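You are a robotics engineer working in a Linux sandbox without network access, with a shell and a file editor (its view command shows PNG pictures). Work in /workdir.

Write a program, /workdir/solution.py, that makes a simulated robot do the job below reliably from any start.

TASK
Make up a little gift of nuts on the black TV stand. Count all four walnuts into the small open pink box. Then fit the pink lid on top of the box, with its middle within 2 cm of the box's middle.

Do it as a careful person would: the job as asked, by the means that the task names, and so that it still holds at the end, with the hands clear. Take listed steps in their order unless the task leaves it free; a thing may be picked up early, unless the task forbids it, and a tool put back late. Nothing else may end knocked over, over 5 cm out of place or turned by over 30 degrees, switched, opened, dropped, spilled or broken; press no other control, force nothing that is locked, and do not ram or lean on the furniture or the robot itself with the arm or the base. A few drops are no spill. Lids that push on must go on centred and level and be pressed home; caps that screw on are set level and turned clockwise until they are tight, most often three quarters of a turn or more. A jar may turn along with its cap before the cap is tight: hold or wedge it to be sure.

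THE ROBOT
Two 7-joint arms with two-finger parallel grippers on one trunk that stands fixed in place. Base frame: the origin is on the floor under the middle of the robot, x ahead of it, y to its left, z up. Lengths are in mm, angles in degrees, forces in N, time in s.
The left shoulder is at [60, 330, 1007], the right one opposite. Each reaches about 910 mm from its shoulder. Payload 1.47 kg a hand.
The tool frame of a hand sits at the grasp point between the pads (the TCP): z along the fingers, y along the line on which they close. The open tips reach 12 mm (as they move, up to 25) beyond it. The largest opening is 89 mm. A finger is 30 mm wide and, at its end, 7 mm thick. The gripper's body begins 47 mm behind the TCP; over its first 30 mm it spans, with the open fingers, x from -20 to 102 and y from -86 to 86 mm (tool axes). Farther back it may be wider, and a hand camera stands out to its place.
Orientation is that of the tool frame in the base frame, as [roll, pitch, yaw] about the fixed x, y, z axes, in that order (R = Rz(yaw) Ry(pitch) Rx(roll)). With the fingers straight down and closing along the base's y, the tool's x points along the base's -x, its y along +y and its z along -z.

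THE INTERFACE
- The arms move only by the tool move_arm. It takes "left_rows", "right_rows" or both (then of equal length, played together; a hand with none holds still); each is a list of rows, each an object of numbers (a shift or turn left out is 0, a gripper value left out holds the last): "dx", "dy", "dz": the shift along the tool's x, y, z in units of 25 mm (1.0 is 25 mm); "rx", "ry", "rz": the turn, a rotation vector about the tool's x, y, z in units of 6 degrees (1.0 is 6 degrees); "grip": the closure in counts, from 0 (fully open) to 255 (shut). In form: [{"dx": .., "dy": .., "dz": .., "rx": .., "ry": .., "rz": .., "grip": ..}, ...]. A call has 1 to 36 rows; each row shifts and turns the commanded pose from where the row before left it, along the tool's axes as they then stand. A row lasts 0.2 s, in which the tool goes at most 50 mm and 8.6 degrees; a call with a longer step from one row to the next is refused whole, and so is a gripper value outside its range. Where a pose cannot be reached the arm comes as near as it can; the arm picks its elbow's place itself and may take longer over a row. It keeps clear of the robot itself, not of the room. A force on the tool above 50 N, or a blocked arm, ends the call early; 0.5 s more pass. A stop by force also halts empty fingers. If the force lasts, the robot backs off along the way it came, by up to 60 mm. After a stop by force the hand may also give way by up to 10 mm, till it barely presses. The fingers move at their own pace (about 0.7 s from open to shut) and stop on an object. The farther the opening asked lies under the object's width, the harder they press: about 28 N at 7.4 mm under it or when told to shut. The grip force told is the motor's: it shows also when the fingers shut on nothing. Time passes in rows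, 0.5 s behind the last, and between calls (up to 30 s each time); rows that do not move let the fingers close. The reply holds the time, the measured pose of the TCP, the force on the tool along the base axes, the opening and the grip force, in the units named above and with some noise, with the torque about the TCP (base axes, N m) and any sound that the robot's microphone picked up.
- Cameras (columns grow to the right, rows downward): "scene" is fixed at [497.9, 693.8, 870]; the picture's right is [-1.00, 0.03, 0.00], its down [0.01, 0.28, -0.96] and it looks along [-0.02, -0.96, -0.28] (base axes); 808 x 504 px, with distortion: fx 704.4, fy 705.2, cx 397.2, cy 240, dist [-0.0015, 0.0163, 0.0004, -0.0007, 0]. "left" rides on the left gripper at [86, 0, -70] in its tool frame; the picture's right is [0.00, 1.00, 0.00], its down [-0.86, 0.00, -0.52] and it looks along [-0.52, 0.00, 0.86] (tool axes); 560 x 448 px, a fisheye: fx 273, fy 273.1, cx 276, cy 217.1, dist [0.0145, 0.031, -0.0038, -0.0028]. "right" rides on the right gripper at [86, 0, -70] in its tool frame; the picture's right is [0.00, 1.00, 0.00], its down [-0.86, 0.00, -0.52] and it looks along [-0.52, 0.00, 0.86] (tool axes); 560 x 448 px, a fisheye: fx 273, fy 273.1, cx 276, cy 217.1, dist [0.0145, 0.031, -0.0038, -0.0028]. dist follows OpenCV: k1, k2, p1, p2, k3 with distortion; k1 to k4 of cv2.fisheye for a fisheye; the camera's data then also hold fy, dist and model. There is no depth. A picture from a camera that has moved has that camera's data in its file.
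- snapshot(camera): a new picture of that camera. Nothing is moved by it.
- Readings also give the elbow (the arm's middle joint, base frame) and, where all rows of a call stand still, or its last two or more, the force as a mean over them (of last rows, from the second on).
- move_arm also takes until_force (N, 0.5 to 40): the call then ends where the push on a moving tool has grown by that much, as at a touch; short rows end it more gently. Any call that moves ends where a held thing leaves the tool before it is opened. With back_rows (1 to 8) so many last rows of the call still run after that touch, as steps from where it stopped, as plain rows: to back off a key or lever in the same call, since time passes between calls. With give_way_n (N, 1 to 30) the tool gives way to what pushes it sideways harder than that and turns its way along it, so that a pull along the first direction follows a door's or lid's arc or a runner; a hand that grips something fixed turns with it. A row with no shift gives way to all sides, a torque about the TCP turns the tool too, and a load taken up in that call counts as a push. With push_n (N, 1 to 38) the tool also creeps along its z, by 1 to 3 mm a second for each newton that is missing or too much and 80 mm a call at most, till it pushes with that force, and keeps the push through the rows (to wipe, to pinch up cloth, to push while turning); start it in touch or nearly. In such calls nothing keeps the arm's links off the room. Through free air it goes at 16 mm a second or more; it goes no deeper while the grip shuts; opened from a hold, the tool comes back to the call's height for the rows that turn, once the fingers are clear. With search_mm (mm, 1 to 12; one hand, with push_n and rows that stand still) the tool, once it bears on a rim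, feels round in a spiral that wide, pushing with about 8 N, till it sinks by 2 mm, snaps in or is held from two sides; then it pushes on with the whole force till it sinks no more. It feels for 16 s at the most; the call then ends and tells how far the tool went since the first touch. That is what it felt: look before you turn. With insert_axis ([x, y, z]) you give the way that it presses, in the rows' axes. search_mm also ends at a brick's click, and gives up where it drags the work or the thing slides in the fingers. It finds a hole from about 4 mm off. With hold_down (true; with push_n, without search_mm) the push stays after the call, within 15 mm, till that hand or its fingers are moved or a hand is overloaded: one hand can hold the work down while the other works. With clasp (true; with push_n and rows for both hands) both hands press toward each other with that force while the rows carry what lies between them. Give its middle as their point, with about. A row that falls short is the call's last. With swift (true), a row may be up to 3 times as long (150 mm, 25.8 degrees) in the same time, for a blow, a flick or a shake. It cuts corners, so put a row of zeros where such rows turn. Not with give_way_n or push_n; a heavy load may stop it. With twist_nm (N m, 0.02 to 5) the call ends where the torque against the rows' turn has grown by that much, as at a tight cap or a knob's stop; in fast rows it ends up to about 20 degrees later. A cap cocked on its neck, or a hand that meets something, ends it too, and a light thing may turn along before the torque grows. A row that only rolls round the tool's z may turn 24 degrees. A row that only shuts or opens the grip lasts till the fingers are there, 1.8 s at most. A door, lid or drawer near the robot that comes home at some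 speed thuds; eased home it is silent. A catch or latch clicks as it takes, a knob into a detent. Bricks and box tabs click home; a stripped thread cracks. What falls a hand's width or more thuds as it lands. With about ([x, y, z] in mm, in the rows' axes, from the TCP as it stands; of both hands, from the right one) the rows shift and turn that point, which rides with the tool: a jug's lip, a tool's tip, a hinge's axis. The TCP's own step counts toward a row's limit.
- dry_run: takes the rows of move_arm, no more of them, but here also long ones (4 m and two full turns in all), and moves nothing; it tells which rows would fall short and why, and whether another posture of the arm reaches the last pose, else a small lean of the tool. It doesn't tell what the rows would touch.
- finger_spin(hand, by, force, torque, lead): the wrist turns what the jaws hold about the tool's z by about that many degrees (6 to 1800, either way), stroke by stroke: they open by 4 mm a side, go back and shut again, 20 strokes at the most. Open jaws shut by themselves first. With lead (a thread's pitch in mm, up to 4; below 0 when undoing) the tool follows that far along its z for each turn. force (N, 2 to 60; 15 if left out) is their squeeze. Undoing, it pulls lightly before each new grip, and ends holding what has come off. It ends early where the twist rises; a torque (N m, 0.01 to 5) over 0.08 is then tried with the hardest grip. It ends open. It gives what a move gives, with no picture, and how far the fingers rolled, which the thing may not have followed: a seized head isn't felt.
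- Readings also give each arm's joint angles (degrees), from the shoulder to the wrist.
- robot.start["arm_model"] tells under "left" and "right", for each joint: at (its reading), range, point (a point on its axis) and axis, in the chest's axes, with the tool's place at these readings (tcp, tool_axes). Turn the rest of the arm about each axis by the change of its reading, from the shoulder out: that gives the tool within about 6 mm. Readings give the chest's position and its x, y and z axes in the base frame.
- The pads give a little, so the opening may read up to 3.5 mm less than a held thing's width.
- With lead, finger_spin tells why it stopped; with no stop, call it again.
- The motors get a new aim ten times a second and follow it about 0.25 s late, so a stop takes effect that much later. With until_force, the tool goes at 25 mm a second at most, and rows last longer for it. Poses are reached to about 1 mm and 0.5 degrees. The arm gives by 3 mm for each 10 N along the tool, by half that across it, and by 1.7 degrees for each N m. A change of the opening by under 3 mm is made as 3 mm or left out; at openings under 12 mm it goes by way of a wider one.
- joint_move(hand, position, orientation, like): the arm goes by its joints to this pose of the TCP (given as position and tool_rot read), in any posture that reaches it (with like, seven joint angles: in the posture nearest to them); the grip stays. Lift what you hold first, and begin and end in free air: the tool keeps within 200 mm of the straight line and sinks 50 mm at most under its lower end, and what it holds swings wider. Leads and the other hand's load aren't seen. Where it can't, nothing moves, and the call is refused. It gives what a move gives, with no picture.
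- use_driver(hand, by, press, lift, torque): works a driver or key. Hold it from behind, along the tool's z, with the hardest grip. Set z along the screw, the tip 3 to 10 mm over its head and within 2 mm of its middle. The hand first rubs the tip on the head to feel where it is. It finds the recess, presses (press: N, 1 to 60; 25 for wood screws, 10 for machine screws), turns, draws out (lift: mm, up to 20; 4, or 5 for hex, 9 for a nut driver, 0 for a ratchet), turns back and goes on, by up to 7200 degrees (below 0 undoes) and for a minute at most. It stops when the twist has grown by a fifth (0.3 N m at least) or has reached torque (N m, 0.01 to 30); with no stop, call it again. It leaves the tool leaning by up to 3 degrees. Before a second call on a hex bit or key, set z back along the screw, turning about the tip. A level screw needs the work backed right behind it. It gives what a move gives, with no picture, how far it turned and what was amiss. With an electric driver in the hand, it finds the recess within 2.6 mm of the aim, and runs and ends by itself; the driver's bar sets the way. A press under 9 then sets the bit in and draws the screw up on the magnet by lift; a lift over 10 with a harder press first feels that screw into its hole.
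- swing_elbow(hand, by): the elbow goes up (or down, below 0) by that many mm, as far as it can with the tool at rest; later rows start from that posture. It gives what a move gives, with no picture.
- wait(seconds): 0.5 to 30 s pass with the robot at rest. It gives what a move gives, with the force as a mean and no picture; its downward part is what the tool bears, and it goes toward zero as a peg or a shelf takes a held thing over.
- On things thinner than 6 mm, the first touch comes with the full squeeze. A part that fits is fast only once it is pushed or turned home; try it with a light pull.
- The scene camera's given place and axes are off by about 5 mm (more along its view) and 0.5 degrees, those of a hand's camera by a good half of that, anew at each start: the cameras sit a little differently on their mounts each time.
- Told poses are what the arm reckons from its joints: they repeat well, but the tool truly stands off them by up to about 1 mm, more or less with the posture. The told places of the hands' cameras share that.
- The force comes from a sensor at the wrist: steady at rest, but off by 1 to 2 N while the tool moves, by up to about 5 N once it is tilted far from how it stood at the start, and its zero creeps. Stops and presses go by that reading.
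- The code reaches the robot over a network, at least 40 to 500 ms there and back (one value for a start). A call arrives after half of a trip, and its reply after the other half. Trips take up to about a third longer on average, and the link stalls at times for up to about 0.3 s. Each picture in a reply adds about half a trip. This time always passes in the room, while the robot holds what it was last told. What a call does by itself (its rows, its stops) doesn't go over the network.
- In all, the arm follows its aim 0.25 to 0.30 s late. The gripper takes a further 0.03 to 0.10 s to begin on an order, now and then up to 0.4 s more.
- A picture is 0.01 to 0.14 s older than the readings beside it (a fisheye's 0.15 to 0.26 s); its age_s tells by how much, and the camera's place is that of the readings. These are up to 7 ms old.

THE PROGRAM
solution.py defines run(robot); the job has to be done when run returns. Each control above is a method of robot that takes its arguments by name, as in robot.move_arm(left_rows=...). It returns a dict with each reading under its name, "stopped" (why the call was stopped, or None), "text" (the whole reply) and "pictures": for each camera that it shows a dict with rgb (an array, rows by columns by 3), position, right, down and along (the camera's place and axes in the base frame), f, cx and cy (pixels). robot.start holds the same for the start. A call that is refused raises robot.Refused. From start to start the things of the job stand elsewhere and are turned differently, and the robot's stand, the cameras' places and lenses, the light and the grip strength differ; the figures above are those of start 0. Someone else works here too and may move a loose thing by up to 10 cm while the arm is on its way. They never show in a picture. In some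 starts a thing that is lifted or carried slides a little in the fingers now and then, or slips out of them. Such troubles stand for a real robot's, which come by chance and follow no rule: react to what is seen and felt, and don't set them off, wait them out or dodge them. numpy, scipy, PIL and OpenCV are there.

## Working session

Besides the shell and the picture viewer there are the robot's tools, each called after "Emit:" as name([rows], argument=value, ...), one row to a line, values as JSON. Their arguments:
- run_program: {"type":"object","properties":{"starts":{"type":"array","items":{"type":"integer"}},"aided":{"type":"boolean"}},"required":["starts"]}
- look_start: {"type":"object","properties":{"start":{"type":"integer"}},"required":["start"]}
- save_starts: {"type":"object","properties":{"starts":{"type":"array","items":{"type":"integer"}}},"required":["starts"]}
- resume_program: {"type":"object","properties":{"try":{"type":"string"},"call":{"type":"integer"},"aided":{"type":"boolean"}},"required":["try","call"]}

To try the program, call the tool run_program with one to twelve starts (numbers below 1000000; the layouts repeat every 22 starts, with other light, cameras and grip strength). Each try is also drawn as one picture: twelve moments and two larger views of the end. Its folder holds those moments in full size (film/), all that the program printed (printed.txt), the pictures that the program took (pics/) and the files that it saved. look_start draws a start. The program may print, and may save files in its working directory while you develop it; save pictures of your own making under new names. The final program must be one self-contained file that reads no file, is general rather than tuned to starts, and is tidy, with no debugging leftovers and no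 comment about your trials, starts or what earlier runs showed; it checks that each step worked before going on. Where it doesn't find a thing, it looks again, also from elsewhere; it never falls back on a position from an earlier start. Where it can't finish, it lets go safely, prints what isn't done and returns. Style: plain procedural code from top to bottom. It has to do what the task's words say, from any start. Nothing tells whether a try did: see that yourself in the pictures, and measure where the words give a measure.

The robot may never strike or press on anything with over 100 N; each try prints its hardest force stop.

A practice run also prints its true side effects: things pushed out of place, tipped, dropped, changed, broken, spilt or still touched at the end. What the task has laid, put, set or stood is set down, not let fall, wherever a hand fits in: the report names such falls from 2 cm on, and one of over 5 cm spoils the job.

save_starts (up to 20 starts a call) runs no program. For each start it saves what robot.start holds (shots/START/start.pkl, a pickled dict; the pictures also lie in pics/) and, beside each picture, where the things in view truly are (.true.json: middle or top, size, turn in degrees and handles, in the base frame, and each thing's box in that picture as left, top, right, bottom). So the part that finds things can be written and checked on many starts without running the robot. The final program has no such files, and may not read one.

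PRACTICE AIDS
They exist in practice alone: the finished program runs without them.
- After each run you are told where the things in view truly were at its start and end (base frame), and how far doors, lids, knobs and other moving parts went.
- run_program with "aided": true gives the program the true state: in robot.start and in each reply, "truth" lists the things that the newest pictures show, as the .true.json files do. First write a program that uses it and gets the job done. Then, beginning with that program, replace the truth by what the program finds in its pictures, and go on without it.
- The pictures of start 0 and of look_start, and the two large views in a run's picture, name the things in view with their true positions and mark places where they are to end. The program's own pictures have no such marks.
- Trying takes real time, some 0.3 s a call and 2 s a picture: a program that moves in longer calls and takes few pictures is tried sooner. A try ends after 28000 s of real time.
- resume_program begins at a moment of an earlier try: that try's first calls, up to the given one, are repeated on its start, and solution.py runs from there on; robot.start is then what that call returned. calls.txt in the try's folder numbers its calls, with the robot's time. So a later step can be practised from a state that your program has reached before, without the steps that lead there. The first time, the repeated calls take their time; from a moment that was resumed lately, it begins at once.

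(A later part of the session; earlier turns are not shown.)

```bash
cd /workdir && ls && wc -l src/* && cat src/a_head.py
```

```text
base.py
boxlog.py
build.py
dev.py
ds.py
dump.py
e1.py
e2.py
e3.py
e4.py
e5.py
e6.py
e7.py
e8.py
e9.py
ed.py
f1.py
f2.py
f3.py
f4.py
fake.py
grid.py
hack_lid.py
kin.py
lib.py
m1.png
m2.png
m3.png
mont.py
mos.npy
pics
resume.py
runs
sheet.py
shots
solution.py
spheres.py
src
start0
t1.py
t10.py
t11.py
t12.py
t13.py
t14.py
t15.py
t16.py
t17.py
t18.py
t19.py
t2.py
t20.py
t21.py
t22.py
t23.py
t24.py
t25.py
t26.py
t27.py
t28.py
t29.py
t3.py
t30.py
t4.py
t5.py
t6.py
t7.py
t8.py
t9.py
v1.py
v2.py
v3.py
vlib.py
   70 src/a_head.py
  240 src/b_geometry.py
  308 src/c_plan.py
  160 src/d_vision.py
  199 src/e_things.py
  204 src/f_motion.py
  228 src/g_watch.py
  359 src/h_skills.py
 1768 total
"""Put the four walnuts into the pink box, then fit its lid and press it home.

Lengths are in mm and angles in degrees. A pose is a 4x4 matrix in the base frame.
"""
import cv2
import numpy as np
from scipy.optimize import least_squares
from scipy.spatial.transform import Rotation

HANDS = ("left", "right")
SIDE = {"left": 1, "right": -1}

# Sizes of the things. The poses of box and lid lie at the middle of their undersides.
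TOP = 460.0
BOX = np.array([82.0, 72.0, 76.0])
LID = np.array([90.0, 80.0, 16.0])
TRAY = np.array([170.0, 110.0, 12.0])  # the tablet case that the walnuts lie on
WALL = 3.0
RIM = TOP + BOX[2]
LID_HOME = RIM - 12.0
NUT_COUNT = 4
NUT_RADIUS = 17.0
NUT_WIDTH = 34.0
NUT_LEVELS = (TOP + 27.0, TOP + 15.0)  # middle of a walnut on the tablet case, on the bare top
BOWL_RADIUS = 150.0
BOWL_RIM = TOP + 155.0
BALL_RADIUS = 36.0

# The furniture, measured from the middle of the stand's front edge (x back, y left).
STAND_OUTLINE = np.array([(0, 361), (73, 413), (150, 411), (368, 200),
                          (368, -200), (150, -411), (73, -413), (0, -361)], float)
STAND_MIDDLE = np.array([184.0, 0.0, 0.0])
TV_FACE = (135.6, 0.0, 0.0, -10.45)
TV_BOTTOM = 808.0
CHIMNEY_CORNER = (63.5, 464.0, 0.0, 24.0)

# The upright left arm as balls: link, x, y, z from the shoulder, radius. The right arm mirrors it.
ARM_BALLS = np.array([
    (1, 0, -65, 0, 48), (1, 0, -65, 120, 48), (1, 0, 0, 120, 50), (1, 0, 0, 190, 48),
    (2, 0, 0, 293, 52), (2, 0, 45, 293, 50), (2, 0, 80, 293, 48), (2, 52, 80, 293, 48),
    (3, 52, 45, 293, 46), (3, 15, 80, 325, 48), (3, -25, 80, 365, 48), (3, -25, 45, 365, 48),
    (3, -25, 0, 365, 48), (3, -25, 0, 425, 45), (3, -25, 0, 485, 46), (4, -25, 30, 535, 42),
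    (4, -25, 60, 585, 36), (4, -25, 62, 635, 40), (5, -25, 0, 635, 42), (5, -63, 0, 645, 44)], float)
# Wrist, gripper body and camera as balls in the tool frame: x, y, z, radius.
BODY_BALLS = np.array([
    (0, 0, -255, 39), (0, 0, -230, 39), (0, 0, -200, 39), (0, 0, -165, 40), (0, 45, -163, 13), (0, -45, -163, 13),
    (0, 12, -135, 37), (0, -12, -135, 37), (2, 20, -105, 33), (2, -20, -105, 33),
    (4, 29, -72, 26), (4, 0, -72, 26), (4, -29, -72, 26),
    (92, 6, -80, 17.5), (92, -6, -80, 17.5), (70, 0, -96, 10), (52, 0, -110, 10)]
    + [(-49, y, z, 7) for y in (-10, 0, 10) for z in (-88, -100, -112)], float)
JOINT_LOW = np.array([-160.0, -100.0, -130.0, 40.0, -165.0, -60.0, -166.0])
JOINT_HIGH = np.array([160.0, 108.0, 130.0, 168.0, 165.0, 140.0, 166.0])
WRIST_REACH = 640.0
CAMERA = np.array([86.0, 0.0, -70.0])

OPEN = 89.0
NUT_GAP = 52.0
NUT_SEAT = np.array([0.0, 0.0, 16.4])  # where a walnut best sits in the tool frame
# Where each walnut is best let go, in the box's frame: one to a corner, so that they do not pile up.
BOX_SPOTS = np.array([(9, 15, 43), (-9, -15, 43), (-9, 15, 53), (9, -15, 53)], float)
FLAT = (8, 8, 1e-3, 6, 1e-3, 1e-3)  # how far a thing that stands on the top may be off its known pose

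world = {}
rng = np.random.default_rng(0)


class Trouble(Exception):
    """A step could not be done."""
```

```bash
cd /workdir && cat src/h_skills.py
```

```text
# ---------------------------------------------------------------- the walnuts

def pick_nut(robot, nut, plan):
    hand, planned = plan["hand"], pose(*nut["at"])
    nut["tried"].append(heading(plan["poses"][-1]))
    approach(robot, plan, "pick up a walnut")
    set_gap(robot, hand, NUT_GAP)
    track_all(look(robot, hand))
    fit = correction(planned, pose(*nut["at"]))
    if fit is None or not any(nut is other for other in world["nuts"]):
        raise Trouble("a walnut is not where it was")
    poses = fit @ plan["poses"]
    try:
        move(robot, hand, poses[1:], 8, until_force=5)
        if nut_share(look(robot, hand), plan["seat"]) < 0.6:
            raise Trouble("the walnut is not between the fingers")
        if not 24 < set_gap(robot, hand, 0) < 42:
            raise Trouble("the fingers missed the walnut")
        world["nuts"] = [other for other in world["nuts"] if other is not nut]
        world[hand].update(load=np.array([(*plan["seat"], NUT_RADIUS)]), width=gap_now(hand),
                           source=dict(plan, poses=poses))
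    except Trouble:
        set_gap(robot, hand, NUT_GAP)
        raise
    finally:
        withdraw(robot, hand, poses)


def put_down(robot, plan):
    """Lower what the hand holds along a stroke until it rests, and let go of it."""
    hand, poses = plan["hand"], plan["poses"]
    approach(robot, plan, "put a thing down")
    try:
        if not move(robot, hand, poses[1:-1], 8, until_force=5):
            move(robot, hand, [shifted(poses[-1], (0, 0, -3))], 2, until_force=3)
        world[hand]["load"] = None
        set_gap(robot, hand, gap_now(hand) + 14)
    finally:
        withdraw(robot, hand, poses)


def box_nut(robot, hand, seat):
    """Lower the held walnut as far into the box as the fingers go, and let go of it there."""
    for attempt in range(5):
        spot = BOX_SPOTS[(world["boxed"] + attempt) % NUT_COUNT]
        plan = plan_nut_release(hand, world["box"], seat, gap_now(hand), spot)
        highest = min((49 if world["boxed"] < 2 else 57) + 4 * attempt, BOX[2] - 10)
        fit = line_up(robot, plan, "box", "put a walnut into the box")
        if fit is None:
            continue
        poses = fit @ plan["poses"]
        try:
            if move(robot, hand, poses[1:], 4, until_force=3 + 3 * attempt):
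                if apply(tool_now(hand), [seat])[0, 2] > TOP + highest and tool_now(hand)[2, 3] > poses[-1, 2, 3] + 3:
                    continue
                move(robot, hand, [shifted(tool_now(hand), (0, 0, 1.5))])
            view = look(robot, hand)
            score, seen = silhouette_scores([without_block(view, world["lid"], LID)], world["box"][None], BOX)
            there = track(view, "box") or score > 0.3 * seen
            place = apply(inverse(world["box"]) @ view["tool"], [seat])[0]
            if not there or (np.abs(place[:2]) > BOX[:2] / 2 - 10).any():
                continue
            load, world[hand]["load"] = world[hand]["load"], None
            set_gap(robot, hand, gap_now(hand) + 6)
        finally:
            withdraw(robot, hand, poses)
        if set_gap(robot, hand, 16) < 22:
            world["boxed"] += 1
            return
        world[hand]["load"] = load
    raise Trouble("the walnut does not go into the box")


def choose_nut():
    """The next walnut, the plan to pick it, and whether that hand also reaches into the box with it."""
    nuts = sorted(world["nuts"], key=lambda nut: 150 * len(nut["tried"]) + 200 * (len(nut["sights"]) < 2)
                  - norm(nut["at"][:2] - world["bowl"][:2]))
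    spot, spare = BOX_SPOTS[world["boxed"] % NUT_COUNT], None
    for nut in nuts:
        options = []
        for pick in filter(None, (plan_nut_pick(hand, nut) for hand in HANDS)):
            release = plan_nut_release(pick["hand"], world["box"], pick["seat"], NUT_WIDTH, spot)
            if release is not None:
                options.append((pick["cost"] + release["cost"] + change_cost(pick["hand"]), pick))
            spare = spare or (nut, pick, False)
        if options:
            return nut, min(options, key=lambda option: option[0])[1], True
    if spare is None:
        world["surveyed"] = False
        raise Trouble("no hand can get at a walnut")
    return spare


def shift_next_nut(robot):
    """Bring a walnut into the box, or else do what must come first for that."""
    nut, pick, direct = choose_nut()
    hand = pick["hand"]
    if not world[hand]["calibrated"]:
        calibrate(robot, hand)
    elif not world["surveyed"]:
        survey(robot, hand)
    elif direct:
        pick_nut(robot, nut, pick)
        box_nut(robot, hand, pick["seat"])
        track_all(look(robot, hand))
    else:
        relay = plan_nut_relay(pick, nut)
        if relay is None or best_of(plan_nut_release, world["box"], NUT_SEAT, NUT_WIDTH, BOX_SPOTS[0]) is None:
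            slide_box(robot)
            return
        pick_nut(robot, nut, pick)
        put_down(robot, relay)
        track_all(look(robot, hand))


# ---------------------------------------------------------------- making room

def begin_stroke(robot, plan, name, purpose, gap):
    """Line a stroke up with the box or lid and set the fingers for it. Returns its poses."""
    fit = line_up(robot, plan, name, purpose)
    if fit is None:
        raise Trouble("the %s is not where it was" % name)
    set_gap(robot, plan["hand"], gap)
    return fit @ plan["poses"]


def slide_box(robot):
    plan = plan_better_box_place()
    if plan is None:
        raise Trouble("the box stands where no hand can work on it")
    hand = plan["hand"]
    if not world[hand]["calibrated"]:
        calibrate(robot, hand)
        return
    poses = begin_stroke(robot, plan, "box", "turn the box", 26)
    try:
        if move(robot, hand, poses[1:2], 4, until_force=4) or not 0.5 < set_gap(robot, hand, 0) < 8:
            raise Trouble("the fingers missed the box's wall")
        move(robot, hand, poses[2:4], 2.5, until_force=12)
        world["box"] = plan["target"]
    finally:
        set_gap(robot, hand, 22)
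        move(robot, hand, [shifted(tool_now(hand), (0, 0, 45))], 12)
    track_all(look(robot, hand))


def drag_lid(robot, lays):
    plan = plan_better_lid_place(lays)
    if plan is None:
        raise Trouble("the lid lies where no hand can take it")
    hand = plan["hand"]
    if not world[hand]["calibrated"]:
        calibrate(robot, hand)
        return
    poses = begin_stroke(robot, plan, "lid", "draw the lid nearer", 36)
    try:
        move(robot, hand, [shifted(poses[1], (0, 0, 8))], 8, until_force=4)
        touched = move(robot, hand, [shifted(poses[1], (0, 0, -8))], 1, until_force=3)
        rise = tool_now(hand)[2, 3] - poses[1, 2, 3]
        if not touched or abs(rise) > 6:
            raise Trouble("the fingertips missed the lid")
        move(robot, hand, shifted(poses[1:5], (0, 0, rise - 2.5)), 5)
        world["lid"] = plan["target"]
    finally:
        move(robot, hand, [shifted(tool_now(hand), (0, 0, 42))], 12)
    track_all(look(robot, hand))


# ---------------------------------------------------------------- the lid

def take_lid(robot, plan, hold):
    hand = plan["hand"]
    poses = begin_stroke(robot, plan, "lid", "take the lid", OPEN)
    try:
        if move(robot, hand, poses[1:], 6, until_force=5) or abs(set_gap(robot, hand, 0) - LID[1]) > 4.5:
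            set_gap(robot, hand, OPEN)
            raise Trouble("the fingers missed the lid")
        world["lid"] = None
        world[hand].update(load=lid_balls(hold), width=gap_now(hand), source=dict(plan, poses=poses))
    finally:
        withdraw(robot, hand, poses)


def measure_hold(view, hold):
    """See how the lid sits between the fingers. Returns its pose in the tool frame."""
    hand = view["name"]
    world[hand]["load"] = None
    view = without_block(dict(view, free=free_mask(view)), world["box"], BOX)
    fit = fit_block([view], view["tool"] @ hold, LID, (6, 1.5, 4, 1, 6, 1))
    if fit["share"] > 0.6 and fit["doubt"] < 2:
        hold = inverse(view["tool"]) @ fit["pose"]
    world[hand]["load"] = lid_balls(hold)
    return hold


def place_lid(lid):
    """Note where the lid lies; one that has sunk over the rim also tells where the box stands."""
    world["lid"] = lid
    if LID_HOME - 6 < lid[2, 3] < RIM - 3 and lean(lid) < 6:
        world["box"] = pose(*lid[:2, 3], TOP, heading(lid))


def lay_lid(robot, hand, hold):
    """Hook the held lid over the box, level it, push it on a little and let go."""
    tried = world["corners"]
    for _ in range(6):
        hold = measure_hold(look(robot, hand), hold)
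        plan = plan_lid_lay(hand, hold, world["box"][None], np.zeros(1), tried)
        fit = line_up(robot, plan, "box", "lay the lid on the box")
        if fit is None:
            continue
        hold = measure_hold(look(robot, hand), hold)
        poses = fit @ plan["lids"] @ inverse(hold)
        tried.append(plan["index"] % 4)
        if not move(robot, hand, poses[1:3], 5, until_force=4):
            for goal, force in zip(poses[3:6], (3, 5, 5)):
                move(robot, hand, [goal], 1.2, until_force=force)
            if push_down(robot, hand, 12, tool_now(hand)[2, 3] - poses[6, 2, 3] + 5):
                world[hand]["load"] = None
                place_lid(tool_now(hand) @ hold)
                set_gap(robot, hand, OPEN)
                move(robot, hand, [shifted(tool_now(hand), (0, 0, 28))], 8)
                return
        move(robot, hand, [shifted(tool_now(hand), (0, 0, 22)), poses[1], poses[0]], 6)
    raise Trouble("the lid does not go onto the box")


def put_lid_on(robot):
    lays = lay_plans(world["box"][None], np.zeros(1))
    if not lays:
        return slide_box(robot)
    takes = [(plan_lid_take(lay["hand"], lay["hold"], both_ways(world["lid"]), np.zeros(2)), lay) for lay in lays]
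    takes = [(take["cost"] + lay["cost"] + change_cost(lay["hand"]), take, lay) for take, lay in takes if take]
    if not takes:
        return drag_lid(robot, lays)
    _, take, lay = min(takes, key=lambda option: option[0])
    if not world[lay["hand"]]["calibrated"]:
        return calibrate(robot, lay["hand"])
    take_lid(robot, take, lay["hold"])
    lay_lid(robot, lay["hand"], lay["hold"])


def examine_lid(robot, hand):
    """Measure the lid on the box in all six terms. Returns whether it is there."""
    views = []
    for _ in range(2):
        views.append(look_at(robot, hand, world["lid"][:3, 3], views, 180))
    for guess in (world["lid"], search_block(views, LID, LID_HOME + 4)[0]):
        if guess is not None:
            fit = fit_block(views, guess, LID, (6, 6, 6, 5, 5, 5))
            lid = fit["pose"]
            if fit["share"] > 0.45 and fit["doubt"] < 2 and lid[2, 3] > LID_HOME - 6:
                place_lid(lid)
                return True
    return False


def press_lid(robot):
    """Press on the lid, on its highest side if it sits askew. Returns whether it felt home."""
    slope = -(inverse(world["box"]) @ world["lid"])[:2, 2]
    spot = slope / norm(slope) * 24 if norm(slope) > 0.03 else (0, 0)
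    plan = best_of(plan_press, *spot)
    approach(robot, plan, "press the lid home")
    hand, home = plan["hand"], plan["poses"][-1]
    set_gap(robot, hand, 16)
    try:
        move(robot, hand, [shifted(home, (0, 0, -4))], 3, until_force=3)
        pressed = push_down(robot, hand, 37, tool_now(hand)[2, 3] - home[2, 3] + 5)
        return pressed and abs(tool_now(hand)[2, 3] - home[2, 3]) < 3.5
    finally:
        move(robot, hand, [shifted(tool_now(hand), (0, 0, 40))], 8)


def close_box(robot):
    """Press the lid until touch and sight both tell that it is home; one that only lies on the rim is laid anew."""
    felt_home = False
    for presses in range(5):
        if not examine_lid(robot, min(HANDS, key=lambda hand: (not world[hand]["calibrated"], world[hand]["parked"]))):
            world["lid"] = None
            raise Trouble("the lid is not on the box")
        lid, box = world["lid"], world["box"]
        if lean(lid) < 2 and lid[2, 3] < LID_HOME + (3 if felt_home else 1.5 if presses > 1 else -6):
            world["closed"] = True
            return
        askew = apart(lid, box) > 12 or abs(wrap(heading(lid) - heading(box), 180)) > 8 or lean(lid) > 8
        if askew or presses > 1 and lid[2, 3] > RIM - 3:
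            put_lid_on(robot)
            return
        felt_home = press_lid(robot)
    raise Trouble("the lid does not go home")


# ---------------------------------------------------------------- the job

def find_missing_nut(robot):
    """Search the top; a walnut that slipped over the box and lies nowhere else has fallen into it."""
    world["surveyed"] = False
    if search(robot, lambda: world["nuts"]):
        return
    fallen_in = [tool for tool in world["slips"] if apart(tool, world["box"]) < 60]
    if not fallen_in:
        raise Trouble("a walnut is not to be found")
    world["boxed"] += len(fallen_in)
    world["slips"] = []


def next_step(robot):
    """Do what the state of things calls for."""
    if world["box"] is None or world["lid"] is None:
        if not search(robot, lambda: world["box"] is not None and world["lid"] is not None):
            raise Trouble("the box or its lid is not to be found")
    elif world["lid"][2, 3] > LID_HOME - 10:
        close_box(robot)
    elif world["boxed"] < NUT_COUNT and not world["nuts"]:
        find_missing_nut(robot)
    elif world["boxed"] < NUT_COUNT or any(len(nut["sights"]) > 2 and not nut["tried"] for nut in world["nuts"]):
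        shift_next_nut(robot)
    else:
        put_lid_on(robot)


def empty_hands(robot):
    """Put what a hand still holds back where it came from."""
    for hand in HANDS:
        if world[hand]["load"] is not None:
            put_down(robot, world[hand]["source"])
            track_all(look(robot, hand))


def work(robot):
    """Go on step by step until the box is closed, or the setbacks are too many or too much alike."""
    setbacks = []
    for _ in range(60):
        try:
            empty_hands(robot)
            if world["closed"] or len(setbacks) >= 14 or any(setbacks.count(kind) >= 5 for kind in setbacks):
                return
            next_step(robot)
        except (Trouble, robot.Refused) as trouble:
            print("Setback: %s." % trouble)
            setbacks.append(str(trouble))


def run(robot):
    try:
        get_bearings(robot)
    except (Trouble, robot.Refused) as trouble:
        print("Nothing is done: %s." % trouble)
        return
    work(robot)
    for hand in HANDS:
        try:
            park(robot, hand)
        except (Trouble, robot.Refused) as trouble:
            print("The %s arm stays where it is: %s." % (hand, trouble))
    if world["closed"]:
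        print("Done: the walnuts are in the box and the lid is pressed home.")
    else:
        print("Not done: %d of %d walnuts are in the box, and the lid is not fitted." % (world["boxed"], NUT_COUNT))
```

```bash
cd /workdir && cat src/f_motion.py src/g_watch.py
```

```text
# ---------------------------------------------------------------- moving

def note(reply):
    world["reading"].update(reply)
    return reply


def joints_now(hand):
    return np.array(world["reading"][hand + "_joint angles"], float)


def gap_now(hand):
    return float(world["reading"][hand + "_finger_gap"])


def tool_now(hand):
    return pose(*world["reading"][hand + "_position"], *world["reading"][hand + "_tool_rot"][::-1])


def bearing(hand):
    return world["reading"][hand + "_wrist_force"][2]


def set_gap(robot, hand, gap):
    """Drive the fingers toward an opening (0 grips) and return the one they reach."""
    counts = 255 if gap == 0 else int(np.clip(round((89.4 - gap) / 0.3535), 0, 255))
    note(robot.move_arm(**{hand + "_rows": [{"grip": counts}]}))
    return gap_now(hand)


def check_load(hand):
    if world[hand]["load"] is not None and gap_now(hand) < 0.65 * world[hand]["width"]:
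        world[hand]["load"] = None
        world["slips"].append(tool_now(hand))
        raise Trouble("a thing slipped out of the fingers")


def move(robot, hand, poses, step=20.0, **options):
    """Move the tool straight through the poses, by so many mm a row. Returns whether it was stopped."""
    rows, here = [], tool_now(hand)
    for goal in poses:
        turn = Rotation.from_matrix(here[:3, :3].T @ goal[:3, :3]).as_rotvec(degrees=True)
        way = goal[:3, 3] - here[:3, 3]
        count = int(max(norm(way) / step, norm(turn) / min(5, step))) + 1
        for i in range(count):
            axes = here[:3, :3] @ Rotation.from_rotvec(turn * i / count, degrees=True).as_matrix()
            values = np.concatenate([way @ axes / 25, turn / 6]) / count
            rows.append(dict(zip(("dx", "dy", "dz", "rx", "ry", "rz"), values.tolist())))
        here = goal
    for first in range(0, len(rows), 36):
        stopped = note(robot.move_arm(**{hand + "_rows": rows[first:first + 36]}, **options))["stopped"]
        check_load(hand)
        if stopped:
            return True
    return False


def push_down(robot, hand, force, depth):
    """Press straight down with a force, sinking by the depth at most, and ease off again.

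    The arm yields sideways under load, so every step also steers back to the spot. Returns whether the tool bore on
    something.
    """
    start, idle = tool_now(hand)[:3, 3], bearing(hand)
    ordered = np.zeros(3)
    for _ in range(24):
        missing, gone = force - (bearing(hand) - idle), tool_now(hand)[:3, 3] - start
        if missing < 1 or gone[2] < -depth:
            break
        step = np.append(-gone[:2], -np.clip(0.5 * missing, 1.5, 5))
        ordered += step
        if move(robot, hand, [shifted(tool_now(hand), step)], 2.5):
            return True
    move(robot, hand, [shifted(tool_now(hand), tool_now(hand)[:3, 3] - start - ordered)], 4)
    return missing < force / 2


def withdraw(robot, hand, poses):
    """Go back along a stroke, from wherever on it the tool has come to."""
    height = tool_now(hand)[2, 3]
    move(robot, hand, [frame for frame in poses[:0:-1] if frame[2, 3] > height + 8] + [poses[0]], 15)


def judge_routes(hand, routes, solids, steps):
    """Costs of routes (n, k, 7) through joint space, and the room at each step along them."""
    path = routes[:, :-1, None] + np.diff(routes, axis=1)[:, :, None] * np.arange(steps)[:, None] / steps
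    path = np.concatenate([path.reshape(len(routes), -1, 7), routes[:, -1:]], 1)
    links, tools, _, _ = forward(hand, path.reshape(-1, 7))
    load = world[hand]["load"]
    tips = apply(tools, [(0, 0, 25)])[:, 0]
    room = np.minimum(clearance(arm_balls(hand, links), ARM_BALLS[:, 4], solids),
                      hand_clearance(hand, tools, hand_balls(gap_now(hand), load), solids))
    weight = 1 + 0.012 * np.maximum(30 - room, 0) ** 2 + 0.006 * np.maximum(RIM + 20 - tips[:, 2], 0) ** 2
    if load is not None:
        weight += (np.maximum(60 - inside_stand(tips), 0) + np.maximum(tips[:, 2] - (RIM + 25), 0)) / 25
        weight += 3 * (norm(tips[:, :2] - world["bowl"][:2]) < BOWL_RADIUS) * (tips[:, 2] > BOWL_RIM)
    weight, room = weight.reshape(len(routes), -1), room.reshape(len(routes), -1)
    length = norm(np.diff(tips.reshape(len(routes), -1, 3), axis=1)) + norm(np.diff(path, axis=1))
    return (length * (weight[:, 1:] + weight[:, :-1]) / 2).sum(1), room


def seed_routes(hand, line, spread):
    """The straight line in joint space, and routes that bow back or up from it, all along or right at its ends."""
    tools = forward(hand, line)[1]
    tools[:, :3, 3] = np.linspace(tools[0, :3, 3], tools[-1, :3, 3], len(line))
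    back, up, kind = combinations((0, 50, 120, 220), (-40, 0, 50, 120, 200), range(4))
    bulge = np.stack([-back, rng.normal(0, 2 * spread, len(back)) * (kind > 1), up], 1) @ world["stand"][:3, :3].T
    stops = np.where((kind % 2 == 0)[:, None], (1, 2, 3), (0, 2, 4))
    goals = shifted(tools[stops], bulge[:, None] * np.array([0.8, 1, 0.8])[:, None])
    seeds = line[stops] + rng.normal(0, 1.5 * spread, (len(back), 1, 7)) * (kind > 1)[:, None, None]
    routes = np.tile(line, (len(back) + 1, 1, 1))
    routes[1:, 1:-1] = reach(hand, goals.reshape(-1, 4, 4), seeds.reshape(-1, 7), 6)[0].reshape(-1, 3, 7)
    return routes


def roomy(room, wanted):
    """Whether routes keep the room wanted, except close to ends that are tighter than that themselves."""
    ramp = np.linspace(-3, 100, room.shape[1])
    return (room > np.minimum(np.minimum(room[:, :1] + ramp, room[:, -1:] + ramp[::-1]), wanted)).all(1)


def plan_route(hand, goal, solids):
    """The postures to pass on the way to a goal posture, the goal last."""
    line = np.linspace(joints_now(hand), goal, 5)
    room = judge_routes(hand, line[None], solids, 12)[1]
    tips = forward(hand, line)[1][:, :3, 3]
    bow = norm(tips - np.linspace(tips[0], tips[-1], 5)).max()
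    high = world[hand]["load"] is None and tips[:, 2].min() > RIM + 20
    if bow < 12 and roomy(room, np.clip(room[0, [0, -1]].min() - 1, 8, 28)) or high and bow < 60 and room.min() > 28:
        return line[-1:]
    for spread in (8, 16, 30):
        routes = seed_routes(hand, line, spread)
        for noise in spread * np.array([1, 0.7, 0.5, 0.35, 0.25, 0]):
            routes = routes[np.argsort(judge_routes(hand, routes, solids, 5 + spread // 4)[0])[:5]]
            if noise:
                varied = np.repeat(routes, 12, 0)
                varied[:, 1:-1] += noise * (rng.normal(size=(60, 1, 7)) * rng.random((60, 3, 1))
                                            + 0.3 * rng.normal(size=(60, 3, 7))) * (0.5, 0.5, 1, 0.7, 1, 1, 1)
                varied[:, 1:-1] = varied[:, 1:-1].clip(JOINT_LOW, JOINT_HIGH)
                routes = np.concatenate([routes, varied])
        cost, room = judge_routes(hand, routes, solids, 24)
        cost[~roomy(room, 8)] = np.inf
        if np.isfinite(cost.min()):
            return routes[np.argmin(cost), 1:]
    raise Trouble("there is no free way for the %s arm" % hand)


def short_legs(hand, first, last, solids):
    """Cut a leg so short that it keeps its room, whether the robot goes by its joints or leads the tool straight."""
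    tools = forward(hand, np.linspace(first, last, 9))[1]
    ends = Rotation.from_matrix(tools[[0, -1], :3, :3]).as_euler("ZYX", degrees=True)
    angles = np.linspace(ends[0], ends[0] + wrap(ends[1] - ends[0]), 9)
    straight = pose(*np.linspace(tools[0, :3, 3], tools[-1, :3, 3], 9).T, *angles.T)
    outline = hand_balls(gap_now(hand), world[hand]["load"])[:, :3]
    stray = norm(apply(straight, outline) - apply(tools, outline)).max(1)
    room = judge_routes(hand, np.array([[first, last]]), solids, 8)[1][0]
    if (stray < np.maximum(0.4 * room, 4)).all() or np.abs(last - first).max() < 12:
        return [last]
    middle = (first + last) / 2
    return short_legs(hand, first, middle, solids) + short_legs(hand, middle, last, solids)


def go_by_joints(robot, hand, joints, frame=None, splits=2):
    """One leg of a route; a leg that the robot refuses is taken in halves."""
    goal = forward(hand, joints[None])[1][0] if frame is None else frame
    try:
        reply = note(robot.joint_move(hand=hand, position=goal[:3, 3].tolist(), like=joints.tolist(),
                                      orientation=Rotation.from_matrix(goal[:3, :3]).as_euler("xyz", True).tolist()))
    except robot.Refused as refusal:
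        if not splits:
            raise Trouble("the %s arm cannot go there: %s" % (hand, refusal))
        go_by_joints(robot, hand, (joints + joints_now(hand)) / 2, None, splits - 1)
        go_by_joints(robot, hand, joints, frame, splits - 1)
        return
    check_load(hand)
    if reply["stopped"]:
        world["caution"] = min(world["caution"] + 3, 9)
        raise Trouble("the %s arm was stopped on its way: %s" % (hand, reply["stopped"]))


def travel(robot, plan):
    hand = plan["hand"]
    solids = furniture() + loose_things() + other_arm(hand)
    route = [joints_now(hand), *plan_route(hand, plan["joints"], solids)]
    legs = [joints for first, last in zip(route, route[1:]) for joints in short_legs(hand, first, last, solids)]
    world[hand]["parked"] = False
    for joints in legs[:-1]:
        go_by_joints(robot, hand, joints)
    go_by_joints(robot, hand, legs[-1], plan["poses"][0])


def park(robot, hand):
    if not world[hand]["parked"]:
        travel(robot, world[hand]["park"])
        world[hand]["parked"] = True
        set_gap(robot, hand, OPEN)


def approach(robot, plan, purpose):
    """Clear the other arm away and bring a hand to the beginning of its planned stroke."""
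    if plan is None:
        raise Trouble("no hand can get there to " + purpose)
    park(robot, HANDS[plan["hand"] == "left"])
    travel(robot, plan)
# ---------------------------------------------------------------- keeping track

def look(robot, hand):
    """A picture from a hand's camera, once the arm has come to rest."""
    note(robot.wait(seconds=0.5))
    check_load(hand)
    return make_view(hand, note(robot.snapshot(camera=hand))["pictures"][hand])


def look_from(robot, plan):
    """Go to a viewpoint and take a picture, with empty fingers opened out of the way."""
    approach(robot, plan, "have a look")
    if world[plan["hand"]]["load"] is None and gap_now(plan["hand"]) < 80:
        set_gap(robot, plan["hand"], OPEN)
    return look(robot, plan["hand"])


def look_at(robot, hand, target, earlier=(), distance=230.0):
    return look_from(robot, plan_look(hand, target, distance, earlier))


def in_sight(view, point, things):
    """Whether the picture would show something at that point."""
    eye = camera_frame(view)[:3, 3]
    line = np.linspace(point, eye, 24)[2:]
    around = project(view, point + 10 * np.vstack([np.eye(3), -np.eye(3)]))
    return sample(view["free"], around).min() > 0.5 and clearance(line, 0, furniture() + things) > 8


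def measure(view, name, guesses):
    """The pose of the box or lid on the top that the picture bears out best, starting from some guesses; or None."""
    size, calibrated = BOX if name == "box" else LID, world[view["name"]]["calibrated"]
    fits = [fit_block([view], guess, size, FLAT, 1e-3 if calibrated else 1.0) for guess in guesses]
    fits = [fit for fit in fits if fit["share"] > 0.62 and fit["worst"] > 0.25 and fit["doubt"] < (1 if calibrated else 6)]
    return max(fits, key=lambda fit: fit["share"])["pose"] if fits else None


def track(view, name):
    """Find the box or lid in a picture, where it was or else anywhere on the top. Returns whether it is seen."""
    size, other, other_size = (BOX, "lid", LID) if name == "box" else (LID, "box", BOX)
    view = without_block(view, world[other], other_size)
    before = world[name]
    frame = None if before is None else measure(view, name, [before])
    if frame is None or before is not None and apart(frame, before) > 8:
        rough, score = search_block([view], size, TOP)
        frame = measure(view, name, rough @ pose(yaw=np.array([0, 90]))) if score > 0.45 else None
    if frame is None:
        return False
    if before is not None and abs(wrap(heading(frame) - heading(before))) > 90:
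        frame = frame @ pose(yaw=180)
    moved = before is None or apart(frame, before) > 20
    way = apply(inverse(view["frame"]) @ frame, [(0, 0, size[2])])[0]
    if moved or norm(way) < 340 and norm(way[:2]) < 0.7 * way[2]:
        world[name] = frame
    if name == "box" and (world["box_home"] is None or not world["views"] and apart(frame, world["box_home"]) < 20):
        world["box_home"] = frame
    return True


def line_up(robot, plan, name, purpose):
    """Go to the beginning of a stroke and see that the box or lid is still there.

    Returns the small shift and turn that fit the stroke to it, or None if it has been moved.
    """
    approach(robot, plan, purpose)
    hand, planned = plan["hand"], world[name]
    if not track(look(robot, hand), name):
        if not track(look_at(robot, hand, planned[:3, 3], distance=300), name):
            world[name] = None
            raise Trouble("the %s is not where it was" % name)
        if correction(planned, world[name]) is not None:
            approach(robot, plan, purpose)
    return correction(planned, world[name])


def correction(before, after):
    """The motion from a thing's planned pose to its measured one; None if they lie far apart."""
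    turn = wrap(heading(after) - heading(before), 180)
    if norm(after[:3, 3] - before[:3, 3]) > 6 or abs(turn) > 4:
        return None
    return shifted(before @ pose(yaw=turn), after[:3, 3] - before[:3, 3]) @ inverse(before)


def locate_nut(nut):
    """Put a walnut where its sight lines meet, at the likelier of its two levels."""
    eyes, rays, errors = (np.array(values) for values in zip(*nut["sights"]))
    across = (np.eye(3) - rays[:, :, None] * rays[:, None]) / errors[:, None, None]
    rows = np.vstack([across.reshape(-1, 3), (0, 0, 1)])
    options = []
    for level in NUT_LEVELS:
        aims = np.append(across @ eyes[:, :, None], level)
        point = np.linalg.lstsq(rows, aims, rcond=None)[0]
        off_tray = 0 if world["tray"] is None else clearance(point[None], 0, [tray_block(RIM)])
        unlikely = np.clip(off_tray if level == NUT_LEVELS[0] else 4 - off_tray, 0, 12)
        options.append((((rows @ point - aims) ** 2).sum() + unlikely, point))
    nut["at"] = min(options, key=lambda option: option[0])[1]


def track_nuts(view):
    """Bring the list of walnuts that lie on the stand up to date with a picture."""
    eye = camera_frame(view)[:3, 3]
    sights = [(ray, fill) for ray, fill in nut_rays(view) if not through_opening(eye, ray)]
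    kept = []

    def add_sight(nut, ray, fill):
        error = 0.005 * norm(at_height(eye, ray, NUT_LEVELS[0]) - eye) + 12 * max(1.05 - fill, 0)
        error += 0 if world[view["name"]]["calibrated"] else 5
        nut["sights"] = [(*sight[:2], np.hypot(sight[2], 0.8)) for sight in nut["sights"]] + [(eye, ray, error)]
        locate_nut(nut)
        kept.append(nut)

    for nut in world["nuts"]:
        misses = [norm(np.cross(nut["at"] - eye, ray)) for ray, _ in sights]
        if min(misses, default=np.inf) < 18:
            ray, fill = sights.pop(int(np.argmin(misses)))
            if min(misses) > 8 and fill > 1.05:
                nut["sights"] = [(*sight[:2], sight[2] + 3) for sight in nut["sights"]]
            add_sight(nut, ray, fill)
        elif not in_sight(view, nut["at"], loose_things([nut])):
            kept.append(nut)
    for ray, fill in sights:
        point = at_height(eye, ray, NUT_LEVELS[0])
        if fill > 0.55 and inside_stand(point) > 10 and all(norm(point - nut["at"]) > 26 for nut in kept):
            add_sight({"sights": [], "tried": []}, ray, fill)
    box = [] if world["box"] is None else [thing_block(world["box"], BOX, 0)]
    world["nuts"] = [nut for nut in kept if clearance(nut["at"][None], 0, box) > 0]


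def track_all(view):
    for name in ("box", "lid"):
        track(view, name)
    track_nuts(view)


def get_bearings(robot):
    """A first picture of the room, from the start's photographs."""
    world.update(reading=dict(robot.start), box=None, lid=None, tray=None, ball=None, nuts=[], slips=[], corners=[],
                 views=[], caution=0, boxed=0, surveyed=False, closed=False)
    for hand in HANDS:
        set_up_arm(hand, robot.start)
    views = [make_view(hand, robot.start["pictures"][hand]) for hand in HANDS]
    for further in ((), ("scene",)):
        views += [make_view(name, robot.start["pictures"][name]) for name in further]
        world["stand"], stand_score = find_stand(views)
        world["bowl"], bowl_score = find_bowl(views)
        if min(stand_score, bowl_score) > 0.3:
            break
    else:
        raise Trouble("the TV stand and its bowl are not to be seen")
    world["ball"] = find_ball(views)
    world["box"], world["lid"] = search_box_and_lid(views)
    world["box_home"] = world["box"]
    for view in views[:2]:
        track_nuts(view)
    find_tray(views)
    for hand in HANDS:
        world[hand]["park"] = plan_park(hand)
        if world[hand]["park"] is None:
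            raise Trouble("there is no room to park the %s arm" % hand)


def find_tray(views):
    """Find the tablet case: where it was, or else under the walnuts."""
    if world["tray"] is None and not world["nuts"]:
        return
    middle = np.mean([nut["at"] for nut in world["nuts"]], 0) if world["tray"] is None else world["tray"][:3, 3]
    outline = np.array([(1, 1), (1, -1), (-1, -1), (-1, 1)]) * TRAY[:2] / 2
    frame, score = match_outline(views, TOP + TRAY[2], outline, np.arange(0, 180, 3), middle, 70, 2.0)
    if score > 0.25 or world["tray"] is None:
        world["tray"] = shifted(frame, (0, 0, TOP))


def calibrate(robot, hand):
    """Find how the hand's camera really sits on its mount, from three unlike views of the box."""
    views, misses = [], []
    for _ in range(7):
        before = world["box"]
        view = look_at(robot, hand, apply(before, [(0, 0, 50)])[0], views + misses, 200)
        if not track(view, "box"):
            misses.append(view)
            if len(misses) > 1:
                world["box"] = None
                raise Trouble("the box is not where it was")
            continue
        track(view, "lid")
        views = views * int(apart(before, world["box"]) < 14) + [view]
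        if len(views) == 3:
            bare = [without_block(view, world["lid"], LID) for view in views]
            fit = fit_block(bare, world["box"], BOX, FLAT, 1.0)
            if fit["share"] > 0.8 and fit["doubt"] < 2:
                world[hand].update(mount=fit["mount"], calibrated=True)
                world.update(box=fit["pose"], views=views)
                return
            views = views[2:]
    raise Trouble("the views of the box do not agree")


def survey(robot, hand):
    """Two close views of the walnuts, which also show just where the stand and the things on it are."""
    views = []
    for _ in range(2):
        if world["nuts"]:
            views.append(look_at(robot, hand, np.mean([nut["at"] for nut in world["nuts"]], 0), views, 290))
            track_all(views[-1])
    if views:
        stand, stand_score = refine_stand(world["views"] + views, world["stand"])
        bowl, bowl_score = find_bowl(views)
        ball = find_ball(views)
        world["stand"] = stand if stand_score > 0.5 else world["stand"]
        world["bowl"] = bowl if bowl_score > 0.3 else world["bowl"]
        world["ball"] = ball if ball is not None else world["ball"]
        find_tray(views)
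        for nut in world["nuts"]:
            locate_nut(nut)
    world["surveyed"] = True


def search(robot, found):
    """Look over the whole top, part by part and from changing sides, until something has been found."""
    views = []
    for x, y in ((130, 60), (150, 260), (110, -130), (280, 60), (120, -290), (280, -150)) * 2:
        plan = best_of(plan_look, apply(world["stand"], [(x, y, TOP)])[0], 300.0, views[-6:])
        if plan is not None:
            views.append(look_from(robot, plan))
            track_all(views[-1])
            if found():
                return True
    return False
```

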